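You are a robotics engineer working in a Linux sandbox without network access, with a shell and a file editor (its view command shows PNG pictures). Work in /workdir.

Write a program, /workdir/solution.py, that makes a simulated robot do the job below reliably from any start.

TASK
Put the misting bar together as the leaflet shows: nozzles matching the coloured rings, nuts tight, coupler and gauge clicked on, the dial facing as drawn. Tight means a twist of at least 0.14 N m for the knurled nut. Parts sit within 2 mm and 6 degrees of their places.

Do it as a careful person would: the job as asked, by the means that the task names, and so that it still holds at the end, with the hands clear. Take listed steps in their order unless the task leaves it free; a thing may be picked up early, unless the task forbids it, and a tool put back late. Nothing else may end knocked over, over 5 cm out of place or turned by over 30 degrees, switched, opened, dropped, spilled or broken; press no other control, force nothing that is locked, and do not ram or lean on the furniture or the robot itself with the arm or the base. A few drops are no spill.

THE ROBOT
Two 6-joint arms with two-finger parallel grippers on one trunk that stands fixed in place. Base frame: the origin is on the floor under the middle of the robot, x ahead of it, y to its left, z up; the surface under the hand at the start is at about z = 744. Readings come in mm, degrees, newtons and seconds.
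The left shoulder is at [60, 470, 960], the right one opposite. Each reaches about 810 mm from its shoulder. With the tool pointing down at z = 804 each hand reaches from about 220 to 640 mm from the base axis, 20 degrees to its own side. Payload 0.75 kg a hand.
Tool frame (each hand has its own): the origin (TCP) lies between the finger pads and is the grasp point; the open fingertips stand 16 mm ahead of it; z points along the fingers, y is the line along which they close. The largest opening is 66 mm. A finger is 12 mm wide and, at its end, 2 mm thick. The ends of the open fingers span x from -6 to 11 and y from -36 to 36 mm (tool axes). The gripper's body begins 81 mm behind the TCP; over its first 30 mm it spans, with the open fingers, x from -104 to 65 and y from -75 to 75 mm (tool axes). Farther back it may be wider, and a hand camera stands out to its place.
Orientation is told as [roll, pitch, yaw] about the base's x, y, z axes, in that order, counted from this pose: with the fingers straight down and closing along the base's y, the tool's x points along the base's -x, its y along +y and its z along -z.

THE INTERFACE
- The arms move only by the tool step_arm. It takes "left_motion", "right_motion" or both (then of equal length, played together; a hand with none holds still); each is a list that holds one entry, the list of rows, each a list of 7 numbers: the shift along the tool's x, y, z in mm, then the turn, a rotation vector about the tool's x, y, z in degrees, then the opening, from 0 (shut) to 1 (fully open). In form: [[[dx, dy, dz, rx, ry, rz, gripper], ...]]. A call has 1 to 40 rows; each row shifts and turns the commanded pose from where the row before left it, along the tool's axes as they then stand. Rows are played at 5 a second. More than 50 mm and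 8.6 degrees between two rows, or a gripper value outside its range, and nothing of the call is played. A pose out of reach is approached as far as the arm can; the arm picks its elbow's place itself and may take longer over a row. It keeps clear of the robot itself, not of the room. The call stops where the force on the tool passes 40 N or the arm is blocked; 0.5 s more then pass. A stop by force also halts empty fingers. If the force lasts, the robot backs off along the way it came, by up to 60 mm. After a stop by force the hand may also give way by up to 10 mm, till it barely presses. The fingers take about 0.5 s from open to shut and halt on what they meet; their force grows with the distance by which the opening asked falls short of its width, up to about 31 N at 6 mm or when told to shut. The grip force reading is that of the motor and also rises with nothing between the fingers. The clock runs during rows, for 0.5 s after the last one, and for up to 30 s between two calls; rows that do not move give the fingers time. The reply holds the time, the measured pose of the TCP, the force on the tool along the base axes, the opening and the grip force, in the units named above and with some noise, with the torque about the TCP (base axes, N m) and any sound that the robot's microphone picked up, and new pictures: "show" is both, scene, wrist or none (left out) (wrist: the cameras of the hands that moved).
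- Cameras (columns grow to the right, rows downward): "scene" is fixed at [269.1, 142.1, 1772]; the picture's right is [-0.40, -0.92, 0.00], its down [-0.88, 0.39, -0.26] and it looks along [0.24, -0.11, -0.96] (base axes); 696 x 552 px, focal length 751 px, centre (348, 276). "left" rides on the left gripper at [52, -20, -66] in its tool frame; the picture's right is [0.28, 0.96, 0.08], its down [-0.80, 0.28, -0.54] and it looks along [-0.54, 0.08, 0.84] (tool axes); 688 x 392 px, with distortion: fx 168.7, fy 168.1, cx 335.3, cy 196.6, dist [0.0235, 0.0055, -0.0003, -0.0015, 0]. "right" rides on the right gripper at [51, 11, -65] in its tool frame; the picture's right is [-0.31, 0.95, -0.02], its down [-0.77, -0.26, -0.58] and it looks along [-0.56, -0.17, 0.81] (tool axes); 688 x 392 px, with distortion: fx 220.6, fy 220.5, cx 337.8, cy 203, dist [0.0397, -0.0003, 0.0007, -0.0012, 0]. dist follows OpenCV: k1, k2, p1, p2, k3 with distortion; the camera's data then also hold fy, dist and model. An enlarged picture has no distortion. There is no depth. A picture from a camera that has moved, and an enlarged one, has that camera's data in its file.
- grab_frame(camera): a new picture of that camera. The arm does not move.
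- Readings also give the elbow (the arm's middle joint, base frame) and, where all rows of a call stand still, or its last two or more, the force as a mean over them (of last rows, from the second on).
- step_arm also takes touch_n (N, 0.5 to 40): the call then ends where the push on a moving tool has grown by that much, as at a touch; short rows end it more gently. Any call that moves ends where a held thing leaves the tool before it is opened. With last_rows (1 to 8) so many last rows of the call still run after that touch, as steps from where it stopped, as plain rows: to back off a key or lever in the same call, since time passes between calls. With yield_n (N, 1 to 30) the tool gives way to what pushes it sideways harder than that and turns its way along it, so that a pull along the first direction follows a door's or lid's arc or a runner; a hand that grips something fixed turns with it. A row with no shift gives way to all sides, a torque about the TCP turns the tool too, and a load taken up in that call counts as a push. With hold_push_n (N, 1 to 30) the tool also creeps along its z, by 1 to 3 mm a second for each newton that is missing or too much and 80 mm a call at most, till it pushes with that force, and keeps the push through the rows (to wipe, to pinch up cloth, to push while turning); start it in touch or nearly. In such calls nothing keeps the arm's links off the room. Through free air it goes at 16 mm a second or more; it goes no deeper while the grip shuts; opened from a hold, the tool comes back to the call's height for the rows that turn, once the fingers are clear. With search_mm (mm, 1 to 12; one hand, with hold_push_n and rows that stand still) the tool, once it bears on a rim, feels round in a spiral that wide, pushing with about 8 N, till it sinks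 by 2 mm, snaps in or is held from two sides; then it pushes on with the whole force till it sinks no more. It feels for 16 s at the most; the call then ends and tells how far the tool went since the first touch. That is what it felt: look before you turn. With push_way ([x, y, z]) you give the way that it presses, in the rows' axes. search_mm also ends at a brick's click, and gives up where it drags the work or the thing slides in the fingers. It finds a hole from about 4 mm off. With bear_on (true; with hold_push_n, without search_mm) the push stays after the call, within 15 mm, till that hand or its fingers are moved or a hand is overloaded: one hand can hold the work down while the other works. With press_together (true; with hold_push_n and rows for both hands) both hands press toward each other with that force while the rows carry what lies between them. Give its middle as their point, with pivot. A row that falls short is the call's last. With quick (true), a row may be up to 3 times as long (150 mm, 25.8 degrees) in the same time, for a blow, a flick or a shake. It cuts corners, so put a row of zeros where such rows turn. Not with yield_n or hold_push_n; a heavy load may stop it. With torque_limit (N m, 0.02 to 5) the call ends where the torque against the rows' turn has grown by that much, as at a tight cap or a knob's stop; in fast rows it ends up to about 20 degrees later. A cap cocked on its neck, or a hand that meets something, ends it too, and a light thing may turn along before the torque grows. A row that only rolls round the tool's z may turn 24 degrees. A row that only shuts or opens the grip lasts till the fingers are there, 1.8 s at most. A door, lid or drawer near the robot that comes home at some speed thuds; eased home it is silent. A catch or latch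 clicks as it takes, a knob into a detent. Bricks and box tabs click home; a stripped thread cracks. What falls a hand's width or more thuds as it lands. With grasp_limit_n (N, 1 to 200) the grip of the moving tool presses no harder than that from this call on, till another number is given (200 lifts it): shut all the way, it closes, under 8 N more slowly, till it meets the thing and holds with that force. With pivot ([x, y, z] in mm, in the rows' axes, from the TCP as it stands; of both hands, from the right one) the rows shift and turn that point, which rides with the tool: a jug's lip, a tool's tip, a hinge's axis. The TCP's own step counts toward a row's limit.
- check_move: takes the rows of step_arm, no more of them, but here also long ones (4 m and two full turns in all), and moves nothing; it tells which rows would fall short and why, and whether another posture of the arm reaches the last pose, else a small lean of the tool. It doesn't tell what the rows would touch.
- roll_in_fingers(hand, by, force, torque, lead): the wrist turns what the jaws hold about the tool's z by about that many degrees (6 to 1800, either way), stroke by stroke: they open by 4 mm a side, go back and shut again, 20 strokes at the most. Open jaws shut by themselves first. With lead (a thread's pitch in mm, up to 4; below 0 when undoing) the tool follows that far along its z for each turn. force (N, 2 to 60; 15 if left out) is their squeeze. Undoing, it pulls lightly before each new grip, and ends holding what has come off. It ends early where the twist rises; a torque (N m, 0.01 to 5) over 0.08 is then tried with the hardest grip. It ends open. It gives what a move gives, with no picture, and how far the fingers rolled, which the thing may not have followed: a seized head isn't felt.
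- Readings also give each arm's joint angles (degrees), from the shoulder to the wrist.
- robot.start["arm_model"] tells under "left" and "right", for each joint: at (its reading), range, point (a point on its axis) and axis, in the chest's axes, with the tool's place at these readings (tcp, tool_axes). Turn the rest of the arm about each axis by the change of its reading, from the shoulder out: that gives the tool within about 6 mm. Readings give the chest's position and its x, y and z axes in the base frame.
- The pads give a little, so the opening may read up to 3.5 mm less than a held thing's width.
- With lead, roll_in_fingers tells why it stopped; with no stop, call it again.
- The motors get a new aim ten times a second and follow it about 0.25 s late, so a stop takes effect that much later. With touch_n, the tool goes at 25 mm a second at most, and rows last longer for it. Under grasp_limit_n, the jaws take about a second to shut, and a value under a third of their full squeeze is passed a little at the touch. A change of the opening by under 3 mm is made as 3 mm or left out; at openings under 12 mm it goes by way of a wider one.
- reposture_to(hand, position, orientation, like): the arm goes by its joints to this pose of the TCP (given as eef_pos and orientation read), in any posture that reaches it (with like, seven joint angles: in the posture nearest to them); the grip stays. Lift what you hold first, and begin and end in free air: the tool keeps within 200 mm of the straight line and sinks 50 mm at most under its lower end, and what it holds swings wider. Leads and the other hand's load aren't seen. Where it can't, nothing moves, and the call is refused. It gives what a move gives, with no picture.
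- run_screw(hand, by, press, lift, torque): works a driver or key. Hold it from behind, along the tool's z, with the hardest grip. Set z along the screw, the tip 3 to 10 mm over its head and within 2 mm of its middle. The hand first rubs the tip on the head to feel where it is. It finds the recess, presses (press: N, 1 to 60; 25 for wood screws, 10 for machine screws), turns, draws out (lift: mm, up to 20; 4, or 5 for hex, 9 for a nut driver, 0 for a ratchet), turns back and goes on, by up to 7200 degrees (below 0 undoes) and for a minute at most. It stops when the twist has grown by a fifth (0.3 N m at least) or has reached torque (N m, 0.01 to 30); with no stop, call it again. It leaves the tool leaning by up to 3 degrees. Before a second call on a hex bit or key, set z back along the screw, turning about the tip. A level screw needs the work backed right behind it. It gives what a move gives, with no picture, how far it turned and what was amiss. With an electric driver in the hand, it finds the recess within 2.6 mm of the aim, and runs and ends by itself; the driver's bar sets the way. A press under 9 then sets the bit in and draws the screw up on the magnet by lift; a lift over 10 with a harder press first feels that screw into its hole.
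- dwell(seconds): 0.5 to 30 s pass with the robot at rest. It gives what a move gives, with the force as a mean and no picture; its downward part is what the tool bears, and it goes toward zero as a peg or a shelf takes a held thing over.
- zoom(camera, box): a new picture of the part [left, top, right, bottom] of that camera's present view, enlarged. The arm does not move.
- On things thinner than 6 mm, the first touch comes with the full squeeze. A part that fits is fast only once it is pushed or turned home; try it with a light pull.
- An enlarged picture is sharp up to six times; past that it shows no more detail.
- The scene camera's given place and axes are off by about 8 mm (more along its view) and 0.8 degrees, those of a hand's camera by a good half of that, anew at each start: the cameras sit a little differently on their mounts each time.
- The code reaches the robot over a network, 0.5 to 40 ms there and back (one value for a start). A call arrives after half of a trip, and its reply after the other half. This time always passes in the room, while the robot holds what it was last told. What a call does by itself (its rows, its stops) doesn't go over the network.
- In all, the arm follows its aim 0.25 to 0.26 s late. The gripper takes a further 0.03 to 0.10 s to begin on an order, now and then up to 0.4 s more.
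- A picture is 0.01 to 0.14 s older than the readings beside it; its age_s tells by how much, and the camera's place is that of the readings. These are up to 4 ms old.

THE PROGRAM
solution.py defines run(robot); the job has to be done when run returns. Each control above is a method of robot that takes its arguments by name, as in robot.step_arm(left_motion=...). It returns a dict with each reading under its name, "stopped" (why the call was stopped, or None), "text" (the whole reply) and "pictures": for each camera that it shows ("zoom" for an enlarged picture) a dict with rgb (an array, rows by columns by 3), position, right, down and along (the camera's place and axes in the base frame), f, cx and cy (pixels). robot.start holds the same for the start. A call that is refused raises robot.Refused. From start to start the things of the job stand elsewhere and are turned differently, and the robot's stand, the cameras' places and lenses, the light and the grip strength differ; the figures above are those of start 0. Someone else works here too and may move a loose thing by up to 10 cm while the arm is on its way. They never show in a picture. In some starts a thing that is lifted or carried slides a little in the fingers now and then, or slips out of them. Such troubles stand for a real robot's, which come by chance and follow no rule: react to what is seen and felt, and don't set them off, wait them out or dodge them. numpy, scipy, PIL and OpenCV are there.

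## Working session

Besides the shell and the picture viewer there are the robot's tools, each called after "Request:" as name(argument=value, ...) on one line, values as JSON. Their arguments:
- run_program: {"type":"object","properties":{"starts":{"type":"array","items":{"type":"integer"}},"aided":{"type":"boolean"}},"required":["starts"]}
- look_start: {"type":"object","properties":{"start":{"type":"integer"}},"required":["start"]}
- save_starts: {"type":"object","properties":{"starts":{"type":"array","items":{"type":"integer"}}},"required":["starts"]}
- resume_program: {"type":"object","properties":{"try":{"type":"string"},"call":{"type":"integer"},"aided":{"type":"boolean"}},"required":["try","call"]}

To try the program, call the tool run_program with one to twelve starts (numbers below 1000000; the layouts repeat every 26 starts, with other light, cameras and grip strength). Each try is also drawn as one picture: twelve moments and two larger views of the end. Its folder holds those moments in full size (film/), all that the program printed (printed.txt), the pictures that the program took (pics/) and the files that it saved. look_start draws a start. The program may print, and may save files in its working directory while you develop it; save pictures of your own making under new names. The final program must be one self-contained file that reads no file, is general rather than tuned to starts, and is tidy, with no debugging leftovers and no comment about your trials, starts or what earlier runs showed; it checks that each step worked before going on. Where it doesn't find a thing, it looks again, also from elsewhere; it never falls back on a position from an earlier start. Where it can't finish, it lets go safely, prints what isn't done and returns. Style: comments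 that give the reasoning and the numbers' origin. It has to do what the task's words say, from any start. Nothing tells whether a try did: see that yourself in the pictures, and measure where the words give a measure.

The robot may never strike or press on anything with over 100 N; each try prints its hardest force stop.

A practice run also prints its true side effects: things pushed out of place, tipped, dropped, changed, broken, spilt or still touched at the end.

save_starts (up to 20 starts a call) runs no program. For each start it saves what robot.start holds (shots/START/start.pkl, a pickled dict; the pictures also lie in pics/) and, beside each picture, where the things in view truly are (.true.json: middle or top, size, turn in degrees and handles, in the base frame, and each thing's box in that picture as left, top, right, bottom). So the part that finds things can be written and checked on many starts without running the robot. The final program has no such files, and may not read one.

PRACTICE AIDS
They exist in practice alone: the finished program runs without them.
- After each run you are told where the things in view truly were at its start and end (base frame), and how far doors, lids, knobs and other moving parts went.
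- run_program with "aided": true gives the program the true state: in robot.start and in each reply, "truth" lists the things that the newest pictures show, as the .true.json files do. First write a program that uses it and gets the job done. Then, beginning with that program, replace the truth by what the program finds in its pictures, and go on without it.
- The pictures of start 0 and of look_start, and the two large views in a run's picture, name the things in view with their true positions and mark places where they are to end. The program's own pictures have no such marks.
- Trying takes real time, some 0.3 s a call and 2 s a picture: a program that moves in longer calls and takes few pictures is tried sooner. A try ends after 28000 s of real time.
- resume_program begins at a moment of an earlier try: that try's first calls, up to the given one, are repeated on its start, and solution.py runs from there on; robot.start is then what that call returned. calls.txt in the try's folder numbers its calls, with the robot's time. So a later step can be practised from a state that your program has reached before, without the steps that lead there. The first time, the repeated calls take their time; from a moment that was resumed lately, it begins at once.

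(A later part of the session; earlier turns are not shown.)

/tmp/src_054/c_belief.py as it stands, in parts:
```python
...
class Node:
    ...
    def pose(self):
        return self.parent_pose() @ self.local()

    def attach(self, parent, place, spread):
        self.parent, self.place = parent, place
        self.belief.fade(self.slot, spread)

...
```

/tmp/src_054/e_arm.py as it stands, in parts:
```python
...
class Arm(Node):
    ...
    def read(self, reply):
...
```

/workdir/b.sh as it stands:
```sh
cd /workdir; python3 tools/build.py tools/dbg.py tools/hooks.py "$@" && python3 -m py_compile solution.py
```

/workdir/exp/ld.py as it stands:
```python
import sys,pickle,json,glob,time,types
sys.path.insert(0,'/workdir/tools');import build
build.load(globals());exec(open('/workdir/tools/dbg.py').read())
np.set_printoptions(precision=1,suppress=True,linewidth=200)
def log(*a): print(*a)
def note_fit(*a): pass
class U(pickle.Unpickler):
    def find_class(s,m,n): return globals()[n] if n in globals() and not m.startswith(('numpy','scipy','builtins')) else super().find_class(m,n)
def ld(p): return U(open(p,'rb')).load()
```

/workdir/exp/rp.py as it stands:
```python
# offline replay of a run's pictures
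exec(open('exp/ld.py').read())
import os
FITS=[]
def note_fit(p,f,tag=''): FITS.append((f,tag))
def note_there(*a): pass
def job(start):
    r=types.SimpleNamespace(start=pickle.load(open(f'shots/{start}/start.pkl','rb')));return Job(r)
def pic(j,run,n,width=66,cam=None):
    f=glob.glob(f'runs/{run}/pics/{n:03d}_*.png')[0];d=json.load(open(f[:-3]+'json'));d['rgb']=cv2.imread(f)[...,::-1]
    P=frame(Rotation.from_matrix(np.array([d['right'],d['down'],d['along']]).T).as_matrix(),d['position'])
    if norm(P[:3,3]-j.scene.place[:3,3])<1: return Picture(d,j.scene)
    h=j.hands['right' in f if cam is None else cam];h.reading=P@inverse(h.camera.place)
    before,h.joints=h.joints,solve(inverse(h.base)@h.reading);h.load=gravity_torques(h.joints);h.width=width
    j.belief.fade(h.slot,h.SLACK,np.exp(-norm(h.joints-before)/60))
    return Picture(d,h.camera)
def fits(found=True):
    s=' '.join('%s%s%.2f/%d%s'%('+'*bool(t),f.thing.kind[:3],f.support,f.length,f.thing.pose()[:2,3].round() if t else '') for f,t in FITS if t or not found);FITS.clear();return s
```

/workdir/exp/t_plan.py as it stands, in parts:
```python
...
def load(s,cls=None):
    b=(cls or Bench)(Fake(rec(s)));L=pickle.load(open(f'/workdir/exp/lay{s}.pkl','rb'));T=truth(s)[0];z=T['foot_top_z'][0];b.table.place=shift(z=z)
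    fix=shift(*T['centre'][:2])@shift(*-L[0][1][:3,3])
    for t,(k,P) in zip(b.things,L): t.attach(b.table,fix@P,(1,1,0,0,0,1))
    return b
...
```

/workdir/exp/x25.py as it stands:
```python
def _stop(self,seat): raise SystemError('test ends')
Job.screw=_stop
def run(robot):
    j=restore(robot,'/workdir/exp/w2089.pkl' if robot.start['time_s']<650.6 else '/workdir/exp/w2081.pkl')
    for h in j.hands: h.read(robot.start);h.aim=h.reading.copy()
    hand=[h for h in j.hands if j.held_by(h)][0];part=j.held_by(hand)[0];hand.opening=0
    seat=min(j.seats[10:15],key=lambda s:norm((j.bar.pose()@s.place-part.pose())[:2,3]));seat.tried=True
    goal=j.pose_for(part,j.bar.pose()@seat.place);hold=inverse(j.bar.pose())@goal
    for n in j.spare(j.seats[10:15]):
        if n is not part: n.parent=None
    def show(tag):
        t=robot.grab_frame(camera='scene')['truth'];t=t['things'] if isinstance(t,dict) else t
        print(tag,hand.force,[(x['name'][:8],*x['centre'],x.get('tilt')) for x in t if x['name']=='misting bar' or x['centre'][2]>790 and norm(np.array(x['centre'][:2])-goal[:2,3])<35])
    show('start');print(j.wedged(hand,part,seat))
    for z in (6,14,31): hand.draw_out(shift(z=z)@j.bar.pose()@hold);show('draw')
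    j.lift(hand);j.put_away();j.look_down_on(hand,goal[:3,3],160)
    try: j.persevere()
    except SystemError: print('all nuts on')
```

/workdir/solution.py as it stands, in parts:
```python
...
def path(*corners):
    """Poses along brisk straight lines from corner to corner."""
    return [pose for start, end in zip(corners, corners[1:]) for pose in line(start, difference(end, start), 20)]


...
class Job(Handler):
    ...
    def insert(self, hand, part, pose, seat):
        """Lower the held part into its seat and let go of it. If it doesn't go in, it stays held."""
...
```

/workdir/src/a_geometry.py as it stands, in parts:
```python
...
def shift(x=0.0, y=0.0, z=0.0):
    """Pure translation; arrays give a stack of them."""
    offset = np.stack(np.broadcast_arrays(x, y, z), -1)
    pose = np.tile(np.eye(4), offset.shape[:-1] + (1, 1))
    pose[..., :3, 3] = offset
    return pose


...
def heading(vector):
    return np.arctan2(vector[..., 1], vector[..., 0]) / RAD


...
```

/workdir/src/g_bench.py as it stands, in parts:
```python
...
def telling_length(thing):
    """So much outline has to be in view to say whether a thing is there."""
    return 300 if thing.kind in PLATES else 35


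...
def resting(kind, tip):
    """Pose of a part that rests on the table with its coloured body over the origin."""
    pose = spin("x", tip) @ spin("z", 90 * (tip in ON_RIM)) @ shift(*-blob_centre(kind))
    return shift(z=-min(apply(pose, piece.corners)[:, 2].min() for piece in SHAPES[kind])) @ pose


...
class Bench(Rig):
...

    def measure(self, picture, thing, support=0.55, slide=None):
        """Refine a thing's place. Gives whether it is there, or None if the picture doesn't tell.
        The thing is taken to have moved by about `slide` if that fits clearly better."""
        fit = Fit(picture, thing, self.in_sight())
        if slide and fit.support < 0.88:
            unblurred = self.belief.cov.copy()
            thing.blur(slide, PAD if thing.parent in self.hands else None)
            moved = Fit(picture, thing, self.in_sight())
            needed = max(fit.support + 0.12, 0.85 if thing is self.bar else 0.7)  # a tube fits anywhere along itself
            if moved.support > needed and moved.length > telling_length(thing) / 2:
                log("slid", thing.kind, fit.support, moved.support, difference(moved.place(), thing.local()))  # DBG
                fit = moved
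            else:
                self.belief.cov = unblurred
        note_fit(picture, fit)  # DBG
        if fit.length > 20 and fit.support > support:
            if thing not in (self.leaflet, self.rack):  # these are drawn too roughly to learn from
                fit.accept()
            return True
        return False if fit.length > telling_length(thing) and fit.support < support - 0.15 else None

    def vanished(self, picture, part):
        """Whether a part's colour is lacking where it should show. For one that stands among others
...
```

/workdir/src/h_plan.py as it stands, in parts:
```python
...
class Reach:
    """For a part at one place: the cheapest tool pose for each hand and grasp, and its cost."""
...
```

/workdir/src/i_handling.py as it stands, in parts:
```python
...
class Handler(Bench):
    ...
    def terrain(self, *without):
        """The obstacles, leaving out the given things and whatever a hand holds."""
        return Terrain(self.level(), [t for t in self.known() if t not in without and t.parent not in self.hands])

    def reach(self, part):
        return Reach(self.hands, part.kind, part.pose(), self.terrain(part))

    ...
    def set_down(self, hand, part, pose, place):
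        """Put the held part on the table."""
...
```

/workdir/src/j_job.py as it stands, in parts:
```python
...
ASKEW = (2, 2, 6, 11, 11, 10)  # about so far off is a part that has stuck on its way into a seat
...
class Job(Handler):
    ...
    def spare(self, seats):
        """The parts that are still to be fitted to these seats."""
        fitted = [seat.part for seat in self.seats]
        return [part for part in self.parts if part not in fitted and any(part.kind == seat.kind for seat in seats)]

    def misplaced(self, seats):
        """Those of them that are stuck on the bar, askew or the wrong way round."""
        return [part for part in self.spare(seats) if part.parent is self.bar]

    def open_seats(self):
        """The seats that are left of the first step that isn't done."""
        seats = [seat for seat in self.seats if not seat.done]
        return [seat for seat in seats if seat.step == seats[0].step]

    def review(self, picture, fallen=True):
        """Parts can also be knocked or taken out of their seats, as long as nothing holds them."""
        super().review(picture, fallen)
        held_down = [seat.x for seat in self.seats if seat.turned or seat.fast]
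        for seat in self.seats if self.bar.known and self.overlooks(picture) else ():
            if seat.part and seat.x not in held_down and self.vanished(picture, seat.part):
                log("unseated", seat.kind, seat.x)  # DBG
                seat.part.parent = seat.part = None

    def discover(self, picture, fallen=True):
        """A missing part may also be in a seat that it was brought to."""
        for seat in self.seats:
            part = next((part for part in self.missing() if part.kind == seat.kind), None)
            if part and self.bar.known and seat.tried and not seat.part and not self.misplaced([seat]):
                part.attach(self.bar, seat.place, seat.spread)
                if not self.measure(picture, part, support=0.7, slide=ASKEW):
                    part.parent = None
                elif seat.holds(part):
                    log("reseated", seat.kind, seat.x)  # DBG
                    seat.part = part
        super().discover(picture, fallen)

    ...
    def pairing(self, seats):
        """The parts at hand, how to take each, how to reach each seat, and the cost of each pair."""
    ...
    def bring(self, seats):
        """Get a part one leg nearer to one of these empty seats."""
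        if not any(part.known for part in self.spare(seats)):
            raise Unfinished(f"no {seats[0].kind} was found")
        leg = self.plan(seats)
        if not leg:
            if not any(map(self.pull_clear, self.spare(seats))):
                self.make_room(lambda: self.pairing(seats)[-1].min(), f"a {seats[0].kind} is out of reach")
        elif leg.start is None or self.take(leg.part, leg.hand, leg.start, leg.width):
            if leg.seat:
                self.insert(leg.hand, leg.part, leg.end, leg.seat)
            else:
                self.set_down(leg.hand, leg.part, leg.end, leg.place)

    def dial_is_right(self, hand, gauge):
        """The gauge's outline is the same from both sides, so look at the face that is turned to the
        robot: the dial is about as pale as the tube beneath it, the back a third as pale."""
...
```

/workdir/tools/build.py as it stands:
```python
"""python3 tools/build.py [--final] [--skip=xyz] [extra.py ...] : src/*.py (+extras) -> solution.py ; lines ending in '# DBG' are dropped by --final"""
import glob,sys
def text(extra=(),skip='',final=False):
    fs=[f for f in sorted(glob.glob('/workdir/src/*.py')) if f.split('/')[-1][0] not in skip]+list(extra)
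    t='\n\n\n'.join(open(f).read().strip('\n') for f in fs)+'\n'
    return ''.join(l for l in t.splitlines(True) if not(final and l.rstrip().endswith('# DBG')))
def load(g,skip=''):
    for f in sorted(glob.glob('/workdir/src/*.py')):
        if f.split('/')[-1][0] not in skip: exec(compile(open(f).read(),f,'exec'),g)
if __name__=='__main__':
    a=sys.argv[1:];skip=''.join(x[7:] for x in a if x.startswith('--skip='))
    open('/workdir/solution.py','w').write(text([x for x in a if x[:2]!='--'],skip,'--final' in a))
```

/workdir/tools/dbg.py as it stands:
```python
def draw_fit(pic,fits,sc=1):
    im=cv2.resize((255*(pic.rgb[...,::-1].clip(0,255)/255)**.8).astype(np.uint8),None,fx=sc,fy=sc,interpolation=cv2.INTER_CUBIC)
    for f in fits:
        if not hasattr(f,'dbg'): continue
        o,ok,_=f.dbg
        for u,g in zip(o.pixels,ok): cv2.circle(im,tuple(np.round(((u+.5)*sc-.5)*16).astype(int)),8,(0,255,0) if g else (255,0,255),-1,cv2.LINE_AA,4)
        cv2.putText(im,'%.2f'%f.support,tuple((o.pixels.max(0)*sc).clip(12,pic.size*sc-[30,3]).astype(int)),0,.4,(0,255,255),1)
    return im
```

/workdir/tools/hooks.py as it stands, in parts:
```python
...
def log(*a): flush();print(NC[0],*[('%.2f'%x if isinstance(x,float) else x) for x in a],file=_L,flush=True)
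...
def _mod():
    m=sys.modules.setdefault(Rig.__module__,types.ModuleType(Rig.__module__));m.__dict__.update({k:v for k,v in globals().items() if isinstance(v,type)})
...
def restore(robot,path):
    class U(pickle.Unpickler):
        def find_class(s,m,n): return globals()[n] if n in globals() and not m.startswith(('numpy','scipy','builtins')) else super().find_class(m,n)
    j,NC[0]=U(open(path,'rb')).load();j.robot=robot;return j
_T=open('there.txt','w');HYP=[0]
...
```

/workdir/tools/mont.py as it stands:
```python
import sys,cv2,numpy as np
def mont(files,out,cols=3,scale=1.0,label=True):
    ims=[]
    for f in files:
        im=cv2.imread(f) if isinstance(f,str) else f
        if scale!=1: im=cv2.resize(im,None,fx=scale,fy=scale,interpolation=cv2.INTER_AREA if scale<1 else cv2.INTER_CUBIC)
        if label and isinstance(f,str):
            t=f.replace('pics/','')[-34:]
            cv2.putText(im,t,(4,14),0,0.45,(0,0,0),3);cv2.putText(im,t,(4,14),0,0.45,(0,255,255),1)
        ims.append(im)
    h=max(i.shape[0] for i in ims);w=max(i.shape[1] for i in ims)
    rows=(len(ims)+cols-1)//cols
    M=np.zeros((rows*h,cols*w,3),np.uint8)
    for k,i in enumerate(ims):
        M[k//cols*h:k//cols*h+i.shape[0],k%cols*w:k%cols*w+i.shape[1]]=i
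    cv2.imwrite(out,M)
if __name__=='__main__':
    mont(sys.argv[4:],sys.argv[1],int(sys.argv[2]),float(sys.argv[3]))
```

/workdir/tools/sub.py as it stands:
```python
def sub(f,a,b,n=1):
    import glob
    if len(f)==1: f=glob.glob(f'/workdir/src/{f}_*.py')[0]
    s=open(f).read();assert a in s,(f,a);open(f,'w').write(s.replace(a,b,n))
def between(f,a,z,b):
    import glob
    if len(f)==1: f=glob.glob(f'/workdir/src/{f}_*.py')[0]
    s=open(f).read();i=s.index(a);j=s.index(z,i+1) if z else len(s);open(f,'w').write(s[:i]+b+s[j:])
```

Request:
resume_program(try="087_start2089", call=352, aided=true)

```text
start 2089: the program crashed; ended at 650 s after 0 calls; force stops 0; side effects: mb nut4 is still touched; picture: runs/095_start2089/film.png
truly, at the start (base frame, mm): misting bar middle [474.0, 2.0, 765.0], turned -94.0 degrees; strainer middle [300.0, 158.0, 751.0], turned -1.0 degrees; red nozzle middle [337.0, -47.0, 742.0], turned 145.0 degrees; strainer middle [325.0, -1.0, 751.0], turned -38.0 degrees; yellow nozzle middle [254.0, -15.0, 742.0], turned 8.0 degrees; strainer middle [556.0, 74.0, 751.0], turned 140.0 degrees; green nozzle middle [576.0, -186.0, 742.0], turned 99.0 degrees; strainer middle [568.0, 5.0, 751.0], turned 95.0 degrees; green nozzle middle [379.0, -63.0, 742.0], turned -19.0 degrees; strainer middle [399.0, 80.0, 751.0], turned -84.0 degrees; yellow nozzle middle [281.0, 111.0, 742.0], turned 152.0 degrees; knurled nut middle [351.0, -242.0, 744.0], turned -93.0 degrees; knurled nut middle [335.0, -339.0, 744.0], turned -2.0 degrees; knurled nut middle [435.0, -343.0, 744.0], turned 4.0 degrees; knurled nut middle [300.0, -178.0, 744.0], turned -72.0 degrees; knurled nut middle [203.0, -243.0, 744.0], turned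 149.0 degrees
truly, at the end (base frame, mm): misting bar middle [473.0, 4.0, 765.0], turned -94.0 degrees; strainer middle [481.0, 124.0, 793.0], turned 41.0 degrees; red nozzle middle [481.0, 124.0, 815.0], turned 110.0 degrees; green nozzle middle [469.0, -55.0, 815.0], turned 101.0 degrees; green nozzle middle [474.0, -3.0, 818.0], turned 12.0 degrees; strainer middle [477.0, 64.0, 793.0], turned 179.0 degrees; yellow nozzle middle [477.0, 64.0, 815.0], turned 102.0 degrees; knurled nut middle [464.0, -115.0, 808.0], turned 174.0 degrees; knurled nut middle [468.0, -56.0, 808.0], turned -97.0 degrees; knurled nut middle [300.0, -178.0, 744.0], turned -72.0 degrees; knurled nut middle [475.0, -1.0, 810.0], turned 37.0 degrees; hose coupler middle [425.0, -248.0, 746.0], turned -140.0 degrees; pressure gauge middle [560.0, -56.0, 745.0], turned -147.0 degrees; strainer holder middle [356.0, 161.0, 743.0], turned -94.0 degrees; leaflet middle [730.0, -43.0, 866.0], turned -87.0 degrees
Traceback (most recent call last):
  File "solution.py", line 2186, in run
    j=restore(robot,'/workdir/exp/w2089.pkl' if robot.start['time_s']<650.6 else '/workdir/exp/w2081.pkl')
  File "solution.py", line 2178, in restore
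    _mod();j,NC[0]=pickle.load(open(path,'rb'));j.robot=robot;return j
                   ~~~~~~~~~~~^^^^^^^^^^^^^^^^^
```

```bash
cd /workdir && grep -n "def restore" -A3 tools/*.py; python3 - <<'E'
import sys;sys.path.insert(0,'tools')
from sub import *
sub('/workdir/tools/hooks.py',"_mod();j,NC[0]=pickle.load(open(path,'rb'))","""class U(pickle.Unpickler):
        def find_class(s,m,n): return globals()[n] if n in globals() and not m.startswith(('numpy','scipy','builtins')) else super().find_class(m,n)
    j,NC[0]=U(open(path,'rb')).load()""")
E
bash b.sh exp/x25.py; grep -c "find_class" solution.py
```

```text
tools/hooks.py:19:def restore(robot,path):
tools/hooks.py-20-    _mod();j,NC[0]=pickle.load(open(path,'rb'));j.robot=robot;return j
tools/hooks.py-21-_T=open('there.txt','w');HYP=[0]
tools/hooks.py-22-def note_there(part,a,b,c): print(NC[0],HYP[0],part.kind.replace(' ','_'),int(part.place[0,3]),'%.2f %.2f %d'%(a,b,c),file=_T,flush=True)
1
```

Request:
resume_program(try="087_start2089", call=352, aided=true)

```text
start 2089: the program crashed; ended at 1147 s after 222 calls; force stops 0; side effects: none; picture: runs/096_start2089/film.png
truly, at the start (base frame, mm): misting bar middle [474.0, 2.0, 765.0], turned -94.0 degrees; strainer middle [300.0, 158.0, 751.0], turned -1.0 degrees; red nozzle middle [337.0, -47.0, 742.0], turned 145.0 degrees; strainer middle [325.0, -1.0, 751.0], turned -38.0 degrees; yellow nozzle middle [254.0, -15.0, 742.0], turned 8.0 degrees; strainer middle [556.0, 74.0, 751.0], turned 140.0 degrees; green nozzle middle [576.0, -186.0, 742.0], turned 99.0 degrees; strainer middle [568.0, 5.0, 751.0], turned 95.0 degrees; green nozzle middle [379.0, -63.0, 742.0], turned -19.0 degrees; strainer middle [399.0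, 80.0, 751.0], turned -84.0 degrees; yellow nozzle middle [281.0, 111.0, 742.0], turned 152.0 degrees; knurled nut middle [351.0, -242.0, 744.0], turned -93.0 degrees; knurled nut middle [335.0, -339.0, 744.0], turned -2.0 degrees; knurled nut middle [435.0, -343.0, 744.0], turned 4.0 degrees; knurled nut middle [300.0, -178.0, 744.0], turned -72.0 degrees; knurled nut middle [203.0, -243.0, 744.0], turned 149.0 degrees
truly, at the end (base frame, mm): misting bar middle [471.0, 4.0, 765.0], turned -94.0 degrees; strainer middle [479.0, 124.0, 793.0], turned 40.0 degrees; red nozzle middle [479.0, 124.0, 815.0], turned 107.0 degrees; yellow nozzle middle [462.0, -116.0, 815.0], turned 139.0 degrees; strainer middle [471.0, 5.0, 793.0], turned 154.0 degrees; green nozzle middle [467.0, -56.0, 815.0], turned 99.0 degrees; green nozzle middle [623.0, 10.0, 742.0], turned -4.0 degrees; strainer middle [475.0, 64.0, 793.0], turned 179.0 degrees; yellow nozzle middle [475.0, 64.0, 815.0], turned 103.0 degrees; knurled nut middle [462.0, -115.0, 808.0], turned 174.0 degrees; knurled nut middle [466.0, -55.0, 808.0], turned -97.0 degrees; knurled nut middle [435.0, -343.0, 744.0], turned 4.0 degrees; knurled nut middle [300.0, -178.0, 744.0], turned -72.0 degrees; knurled nut middle [279.0, -57.0, 744.0], turned -27.0 degrees; hose coupler middle [425.0, -248.0, 746.0], turned -140.0 degrees; pressure gauge middle [560.0, -56.0, 745.0], turned -147.0 degrees
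start [-3.5 -2.   3.4] [('misting ', 473.0, 4.0, 765.0, 0), ('green no', 474.0, -3.0, 818.0, 27), ('knurled ', 475.0, -1.0, 810.0, 17)]
True
draw [ 6.1  6.3 -2.9] [('misting ', 473.0, 4.0, 765.0, 0), ('green no', 474.0, 4.0, 815.0, 0), ('knurled ', 476.0, 0.0, 819.0, 15)]
draw [ 9.4  9.5 -2.8] [('misting ', 473.0, 4.0, 765.0, 0), ('green no', 474.0, 4.0, 815.0, 0), ('knurled ', 477.0, 1.0, 826.0, 16)]
draw [ 4.6  3.  -3.1] [('misting ', 473.0, 4.0, 765.0, 0), ('green no', 474.0, 4.0, 815.0, 0), ('knurled ', 472.0, 4.0, 843.0, 16)]
Traceback (most recent call last):
  File "solution.py", line 2201, in run
    try: j.persevere()
         ~~~~~~~~~~~^^
  File "solution.py", line 2114, in persevere
    self.work(-60)
    ~~~~~~~~~^^^^^
  File "solution.py", line 2102, in work
    self.advance(seats)
    ~~~~~~~~~~~~^^^^^^^
  File "solution.py", line 2081, in advance
    self.bring(empty)
    ~~~~~~~~~~^^^^^^^
  File "solution.py", line 1942, in bring
    self.make_room(lambda: self.pairing(seats)[-1].min(), f"a {seats[0].kind} is out of reach")
    ~~~~~~~~~~~~~~^^^^^^^^^^^^^^^^^^^^^^^^^^^^^^^^^^^^^^^^^^^^^^^^^^^^^^^^^^^^^^^^^^^^^^^^^^^^^
  File "solution.py", line 1838, in make_room
    raise Unfinished(trouble)
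<run_path>.Unfinished: a green nozzle is out of reach
```

```bash
cd /workdir && grep -v " see \| draw \|  land \|rims" runs/096_start2089/log.txt | cut -c1-150 | head -60
```

```text
1 slid nut 0.49 0.98 [ -3.    0.   -1.1  -0.2 -17.9  -0.2]
1 wedged? [0.8 4.1 1.8] 4.21 17.47
24 slid nut 0.10 0.89 [ -2.7  -0.6   3.4  -1.6 -24.8   0.9]
28   landed 0 [ 0.9  2.3 -0.4  0.7 -0.1  0.1]
29   sink [-0.1 -0.7  2.3 -0.7  0.1 -0.1] [-0.4  2.3  2.5] [-1.7 -5.   3. ]
30   sink [-0.  -0.4 -0.3 -0.8  0.1 -0. ] [-0.4  2.5  1.9] [-2.7 -6.1  2.6]
35 LEG nut [473.3   7.5] left cost 0.5 to -120 lean [29.8  5. ]
41   landed 0 [ 1.4 -0.3  1.5 -0.5 -0.2 -0. ]
43 took nut 16.90 31.60
46 LEG nut [473.5   7.7] left cost 0.7 to -120 lean [34.9 10. ]
51   landed 0 [ 2.  -2.  -0.3 -0.3 -0.8  0.1]
55   landed 1 [ 1.  -0.   0.3 -0.3  0.1 -0.1]
57 took nut 16.60 31.60
60 LEG nut [473.2   7.7] left cost 0.7 to -120 lean [34.7 10. ]
64   landed 0 [ 3.8 -2.3  0.7 -0.3 -1.   0.4]
68   landed 1 [ 1.6 -1.9  3.3  0.  -0.5  0. ]
70 took nut 16.60 31.60
73 LEG nut [473.2   7.7] left cost 0.9 to -120 lean [29.9  5. ]
78   landed 0 [ 1.1 -0.1  0.7 -0.1  0.1  0. ]
80 took nut 16.60 31.60
83 LEG nut [473.    7.9] left cost 1.1 to -120 lean [24.9  0. ]
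88   landed 0 [ 2.4 -1.3  1.3 -0.6 -0.6  0.5]
90 took nut 16.90 31.60
93 LEG nut [473.   8.] left cost 1.1 to -120 lean [29.2  5. ]
98   landed 0 [-0.8 -0.4  0.1  0.4 -0.1  0.1]
100 took nut 17.60 31.60
103 LEG nut [472.7   8. ] left cost 1.1 to -120 lean [25.  0.]
108   landed 0 [ 1.2 -1.2 -0.2 -0.1 -0.5  0.8]
110 took nut 16.60 31.60
113 gone nut [279.6 -55.6 733.5]
113 LEG nut [472.7   8. ] left cost 1.2 to -120 lean [19.3 10. ]
118   landed 0 [ 1.3 -1.5  2.4 -0.5 -0.6  0.3]
120 took nut 16.90 31.60
123 LEG nut [472.6   8.2] left cost 1.2 to -120 lean [25.  0.]
125 gone nut [ 301. -177.  734.]
128   landed 0 [-0.4 -0.3  0.4 -0.3 -0.1 -0.1]
130 TEXT step_arm heard: thud
130 took nut 16.60 31.60
133 unseated green nozzle 0
133 SAVED p20
172 AFRESH 0
172 SAVED p20
200 ROOM a green nozzle is out of reach inf None
200 AFRESH 60
200 SAVED p20
218 ROOM a green nozzle is out of reach inf None
```

```bash
cd /workdir && grep "^\(2[0-9]\|3[0-9]\|4[0-9]\) .*\(see\|slid\)" runs/096_start2089/log.txt | cut -c1-200; ls runs/096_start2089/d00[234]*; rm -f v/a.png; python3 tools/mont.py v/a.png 2 1 $(ls runs/096_start2089/d00[23]* | grep -v 0024 | head -4)
```

```text
24   see right bar0.78/304 lea0.96/102 rac0.75/252 gau0.94/55
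24 slid nut 0.10 0.89 [ -2.7  -0.6   3.4  -1.6 -24.8   0.9]
24   see right nut0.89/20 +nut0.99/126 nut0.99/126
25   see right nut0.99/76
33   see right bar0.65/423 lea0.97/163 rac0.85/122 gau0.87/53 nut0.98/116 nut1.00/123
35   see right bar0.90/642 lea0.89/531 rac0.95/575 gau0.85/201
38   see left bar0.96/512 rac0.88/216 gau1.00/34 nut1.00/133 nut0.12/98
46   see left bar0.97/462 rac0.91/337 gau1.00/11 nut1.00/130
49   see left bar1.00/102 gau0.95/174 cou0.96/61 nut0.97/97 nut1.00/46 nut0.08/63
runs/096_start2089/d0024.jpg
runs/096_start2089/d0025.jpg
runs/096_start2089/d0033.jpg
runs/096_start2089/d0035.jpg
runs/096_start2089/d0038.jpg
runs/096_start2089/d0046.jpg
runs/096_start2089/d0049.jpg
```

View /workdir/v/a.png

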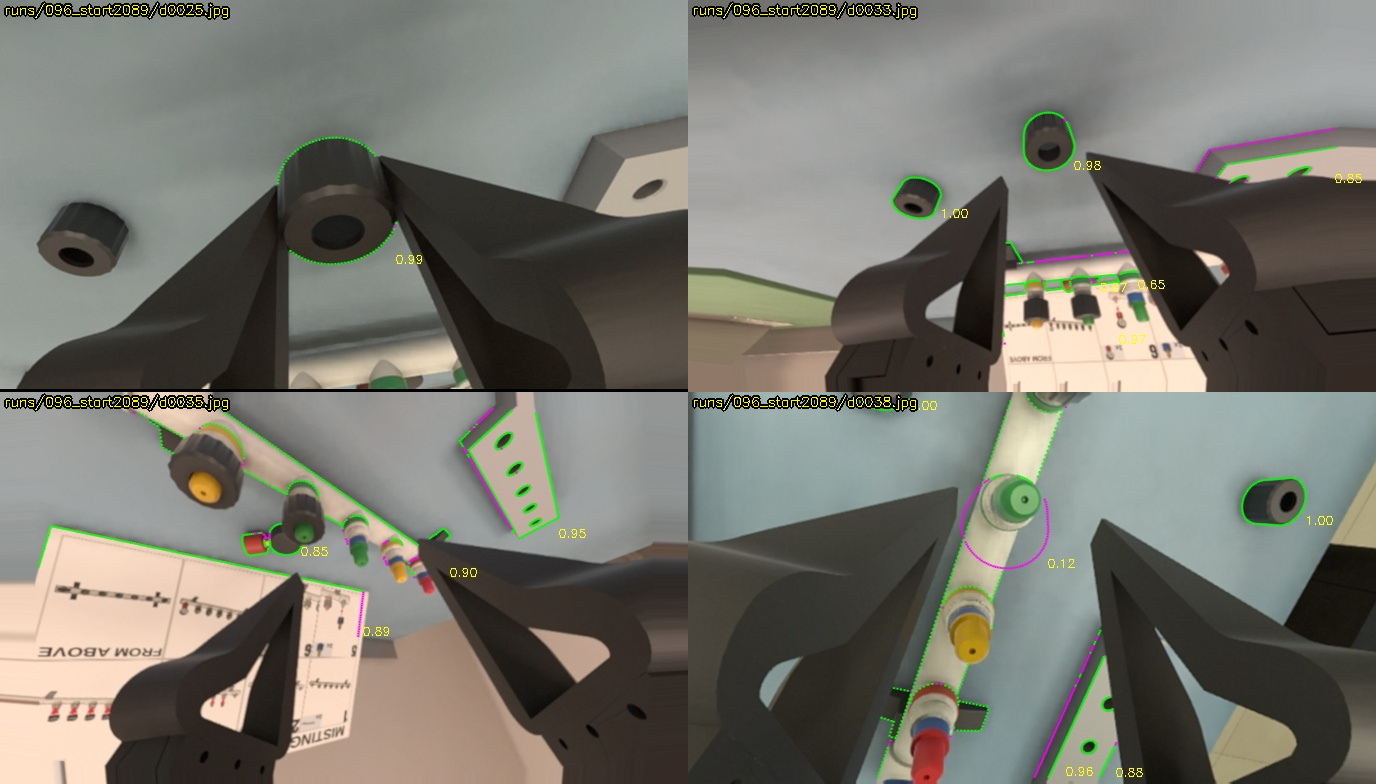

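```bash
cd /workdir && python3 - <<'E'
import sys;sys.path.insert(0,'tools')
from sub import *
sub('g','''    def measure(self, picture, thing, support=0.55, slide=None):''','''    def measure(self, picture, thing, support=0.55, length=20, slide=None):''')
sub('g','''        if fit.length > 20 and fit.support > support:''','''        if fit.length > length and fit.support > support:''')
sub('j','''                if not self.measure(picture, part, support=0.7, slide=ASKEW):''','''                if self.vanished(picture, part) or not self.measure(picture, part, 0.7, telling_length(part), ASKEW):''')
sub('j','''        super().review(picture, fallen)
''','''        super().review(picture, fallen)
        for part in self.misplaced(self.seats):
            if part.known and self.measure(picture, part, slide=ASKEW) is False:
                log("not on the bar", part.kind)  # DBG
                part.parent = None
''')
sub('j','''                self.set_down(leg.hand, leg.part, leg.end, leg.place)
''','''                self.set_down(leg.hand, leg.part, leg.end, leg.place)
        elif leg.part.parent is self.bar:  # groping for it there would upset the parts beneath
            leg.part.parent = None
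''')
E
grep -n "measure(" src/*.py | grep -v "slide=\|def " ; sed -i 's/^    except SystemError: print(.all nuts on.)/    except (SystemError,Unfinished) as e: print(e)/' exp/x25.py; bash b.sh exp/x25.py
```

```text
src/g_bench.py:202:            if not self.measure(picture, best[1]):
src/i_handling.py:93:                self.measure(self.picture(hand.camera, tips), hand.fingers)
src/i_handling.py:128:            self.measure(picture, thing)
src/j_job.py:95:                if self.vanished(picture, part) or not self.measure(picture, part, 0.7, telling_length(part), ASKEW):
```

Request:
resume_program(try="087_start2081", call=356, aided=true)

```text
start 2081: the program ran to its end; ended at 824 s after 119 calls; force stops 0; side effects: none; picture: runs/097_start2081/film.png
truly, at the start (base frame, mm): misting bar middle [521.0, 30.0, 777.0], turned -91.0 degrees; strainer middle [319.0, 237.0, 764.0], turned 176.0 degrees; red nozzle middle [607.0, 95.0, 755.0], turned 19.0 degrees; strainer middle [409.0, -73.0, 764.0], turned 21.0 degrees; yellow nozzle middle [297.0, 113.0, 755.0], turned -135.0 degrees; strainer middle [621.0, 193.0, 764.0], turned -19.0 degrees; green nozzle middle [412.0, -332.0, 755.0], turned 21.0 degrees; strainer middle [589.0, -112.0, 764.0], turned 92.0 degrees; green nozzle middle [397.0, 3.0, 755.0], turned 47.0 degrees; strainer middle [516.0, 334.0, 764.0], turned 86.0 degrees; yellow nozzle middle [374.0, -148.0, 755.0], turned 151.0 degrees; knurled nut middle [574.0, 346.0, 756.0], turned 176.0 degrees; knurled nut middle [608.0, -149.0, 756.0], turned 157.0 degrees; knurled nut middle [330.0, -141.0, 756.0], turned 108.0 degrees; knurled nut middle [629.0, -193.0, 756.0], turned 33.0 degrees; knurled nut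 middle [337.0, 17.0, 756.0], turned -113.0 degrees
truly, at the end (base frame, mm): misting bar middle [518.0, 31.0, 777.0], turned -92.0 degrees; red nozzle middle [522.0, 151.0, 828.0], turned 17.0 degrees; yellow nozzle middle [520.0, 91.0, 828.0], turned 168.0 degrees; green nozzle middle [516.0, -28.0, 828.0], turned -8.0 degrees; strainer middle [516.0, -29.0, 806.0], turned 99.0 degrees; green nozzle middle [518.0, 31.0, 828.0], turned 11.0 degrees; yellow nozzle middle [514.0, -89.0, 828.0], turned 170.0 degrees; knurled nut middle [520.0, 91.0, 820.0], turned 105.0 degrees; knurled nut middle [514.0, -89.0, 820.0], turned 179.0 degrees; knurled nut middle [518.0, 31.0, 820.0], turned 132.0 degrees; knurled nut middle [516.0, -29.0, 820.0], turned 51.0 degrees; knurled nut middle [522.0, 151.0, 820.0], turned 155.0 degrees; hose coupler middle [393.0, -286.0, 758.0], turned -97.0 degrees; pressure gauge middle [542.0, -232.0, 757.0], turned -58.0 degrees; leaflet middle [769.0, 10.0, 878.0], turned -89.0 degrees; strainer holder middle [384.0, 181.0, 755.0], turned -91.0 degrees
start [-2.1  1.6  2.7] [('misting ', 515.0, 33.0, 777.0, 0), ('strainer', 515.0, 32.0, 807.0, 6), ('green no', 518.0, 31.0, 828.0, 7), ('knurled ', 518.0, 31.0, 820.0, 4)]
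True
draw [ 8.1 -7.1 -3.1] [('misting ', 517.0, 32.0, 777.0, 0), ('green no', 518.0, 31.0, 828.0, 0), ('knurled ', 517.0, 33.0, 832.0, 0)]
draw [ 5.7 -4.1 -1.9] [('misting ', 517.0, 32.0, 777.0, 0), ('green no', 518.0, 31.0, 828.0, 0), ('knurled ', 517.0, 33.0, 838.0, 1)]
draw [-1.3  0.4 -3.5] [('misting ', 517.0, 32.0, 777.0, 0), ('green no', 518.0, 31.0, 828.0, 0), ('knurled ', 514.0, 34.0, 855.0, 1)]
test ends
```

```bash
cd /workdir; cat > exp/t_pre.py <<'E'
import glob,re,numpy as np
np.set_printoptions(precision=1,suppress=True,linewidth=200)
rows=[]
for f in sorted(glob.glob('runs/0[5-8]*_start*/log.txt')):
    r=int(f[5:8])
    if r<57: continue
    L=open(f).read().split('\n');S=[];el=0
    for i,l in enumerate(L):
        if '   land ' in l: S=[];el=float(l.split(']')[2].split()[0]) if len(l.split(']'))>2 and l.split(']')[2].split() else 0
        if '   sink ' in l: S.append([np.array(x.split(),float) for x in re.findall(r'\[(.*?)\]',l)])
        if 'inserted nut' in l and S and S[-1][0][2]<4:
            pre=[s for s in S if s[0][2]>3.5]
            if not pre: continue
            post=[s for s in S if s[0][2]<=3.5] or S[-1:]
            nx=[]
            for m in L[i+1:]:
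                if ' LEG ' in m or 'stroke' in m: break
                nx.append(m)
            bad=any('unseated' in m for m in nx)
            rows.append((np.hypot(*pre[-1][0][:2]),pre[-1][0][2],np.hypot(*post[0][0][:2]),np.hypot(*pre[-1][0][3:5]),el,bad,f[5:-8]))
A=np.array([r[:6] for r in rows],float);print(len(A))
for c,name in((0,'pre'),(2,'post')):
  for lo,hi in((0,.5),(.5,.8),(.8,1.1),(1.1,1.4),(1.4,1.8),(1.8,9)):
    m=(A[:,c]>=lo)&(A[:,c]<hi);print(name,lo,hi,m.sum(),'bad',A[m,5].sum(),'other mean %.2f'%A[m,2-c].mean(),'elbow %.0f'%np.median(A[m,4]))
for lo,hi in((1,45),(45,55),(55,65),(65,80),(80,180)):
    m=(A[:,4]>=lo)&(A[:,4]<hi);print('elbow',lo,hi,m.sum(),'bad',A[m,5].sum(),'pre>1.1',(A[m,0]>1.1).sum(),'post>1.1',(A[m,2]>1.1).sum())
for r in rows:
    if r[5]: print(np.array(r[:5]),r[6])
E
python3 exp/t_pre.py
```

```text
467
pre 0 0.5 114 bad 0.0 other mean 0.49 elbow 60
pre 0.5 0.8 133 bad 0.0 other mean 0.55 elbow 59
pre 0.8 1.1 104 bad 3.0 other mean 0.66 elbow 59
pre 1.1 1.4 54 bad 1.0 other mean 0.93 elbow 59
pre 1.4 1.8 36 bad 2.0 other mean 1.10 elbow 58
pre 1.8 9 26 bad 0.0 other mean 1.69 elbow 58
post 0 0.5 176 bad 0.0 other mean 0.64 elbow 59
post 0.5 0.8 141 bad 0.0 other mean 0.75 elbow 59
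post 0.8 1.1 71 bad 2.0 other mean 0.87 elbow 59
post 1.1 1.4 29 bad 1.0 other mean 1.27 elbow 59
post 1.4 1.8 33 bad 3.0 other mean 1.39 elbow 59
post 1.8 9 17 bad 0.0 other mean 1.81 elbow 59
elbow 1 45 2 bad 0.0 pre>1.1 1 post>1.1 0
elbow 45 55 83 bad 1.0 pre>1.1 25 post>1.1 12
elbow 55 65 269 bad 4.0 pre>1.1 65 post>1.1 48
elbow 65 80 74 bad 1.0 pre>1.1 16 post>1.1 12
elbow 80 180 39 bad 0.0 pre>1.1 8 post>1.1 7
[ 1.2  6.2  1.7  0.6 72. ] 065_start1049
[ 1.5  6.5  1.6  0.6 58.4] 065_start1091
[ 0.9  4.   0.8  0.5 61.2] 071_start1086
[ 1.1  4.9  0.8  0.7 54.9] 071_start2036
[ 1.8  4.3  1.3  0.1 57. ] 073_start2065
[ 1.   5.2  1.4  0.3 61.9] 084_start2075
```

```bash
cd /workdir && grep "+gre" runs/096_start2089/log.txt | cut -c1-160; cat > exp/t_far2.py <<'E'
exec(open('exp/rp.py').read())
j=ld('runs/096_start2089/p20.pkl')[0]
for h in j.hands: h.failures=[]
n=j.spare(j.open_seats())[0];print(n.kind,n.place,j.leaflet.pose()[:2,3],heading(j.leaflet.pose()[:3,0]))
for tip in (None,0,180):
  n.attach(j.table,n.place if tip is None else shift(623,10)@resting(n.kind,tip),(1,)*6)
  print(tip,j.reach(n).costs.min(1),[Reach(j.hands,n.kind,n.pose(),j.terrain(n,*w)).costs.min(1) for w in([j.leaflet],[j.bar]+j.parts,j.things)],j.pairing(j.open_seats())[-1])
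E
python3 exp/t_far2.py
```

```text
200   see right bar0.91/448 lea0.90/512 rac1.00/284 gau1.00/199 +gre1.00/64 gre1.00/64
218   see left bar0.97/155 lea0.87/447 gau0.89/162 +gre0.93/65 gre0.93/65
green nozzle [[  1.   -0.   -0.2 627. ]
 [ -0.2  -0.2  -1.   21.7]
 [ -0.    1.   -0.2   9.2]
 [  0.    0.    0.    1. ]] [637.1 -47.9] 2.6017275219027742
None [inf inf] [array([inf, inf]), array([inf, inf]), array([inf, inf])] [[inf]]
0 [inf inf] [array([3.2, inf]), array([inf, inf]), array([3.1, inf])] [[inf]]
180 [inf inf] [array([3.1, inf]), array([inf, inf]), array([ 3., inf])] [[inf]]
```

```bash
cd /workdir && python3 tools/build.py --final && python3 tools/lint.py; SKIP="343 344" timeout 40 python3 exp/replay.py 087_start2079 2>&1 | grep -v " see " | head -8 | cut -c1-150; bash b.sh; tail -22 src/j_job.py | head -12
```

```text
undefined z top
undefined colour top
undefined name top
undefined rgb top
2114 lines
1 align 0 [392. 194.   0.   0.   0.   0.   0.   0.   0.   0.]
8 align 0 [472.  99.   0.   0.   0.   0.   0.   0.   0.   0.]
9 align 0 [679. 144.   0.   0.   0.   0.   0.   0.   0.   0.]
9 buried nut [ 578.9 -197.5  744.5]
Traceback (most recent call last):
  File "/workdir/exp/replay.py", line 29, in <module>
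    j.prepare();j.work()
                ~~~~~~^^


def run(robot):
    job = Job(robot)
    try:
```

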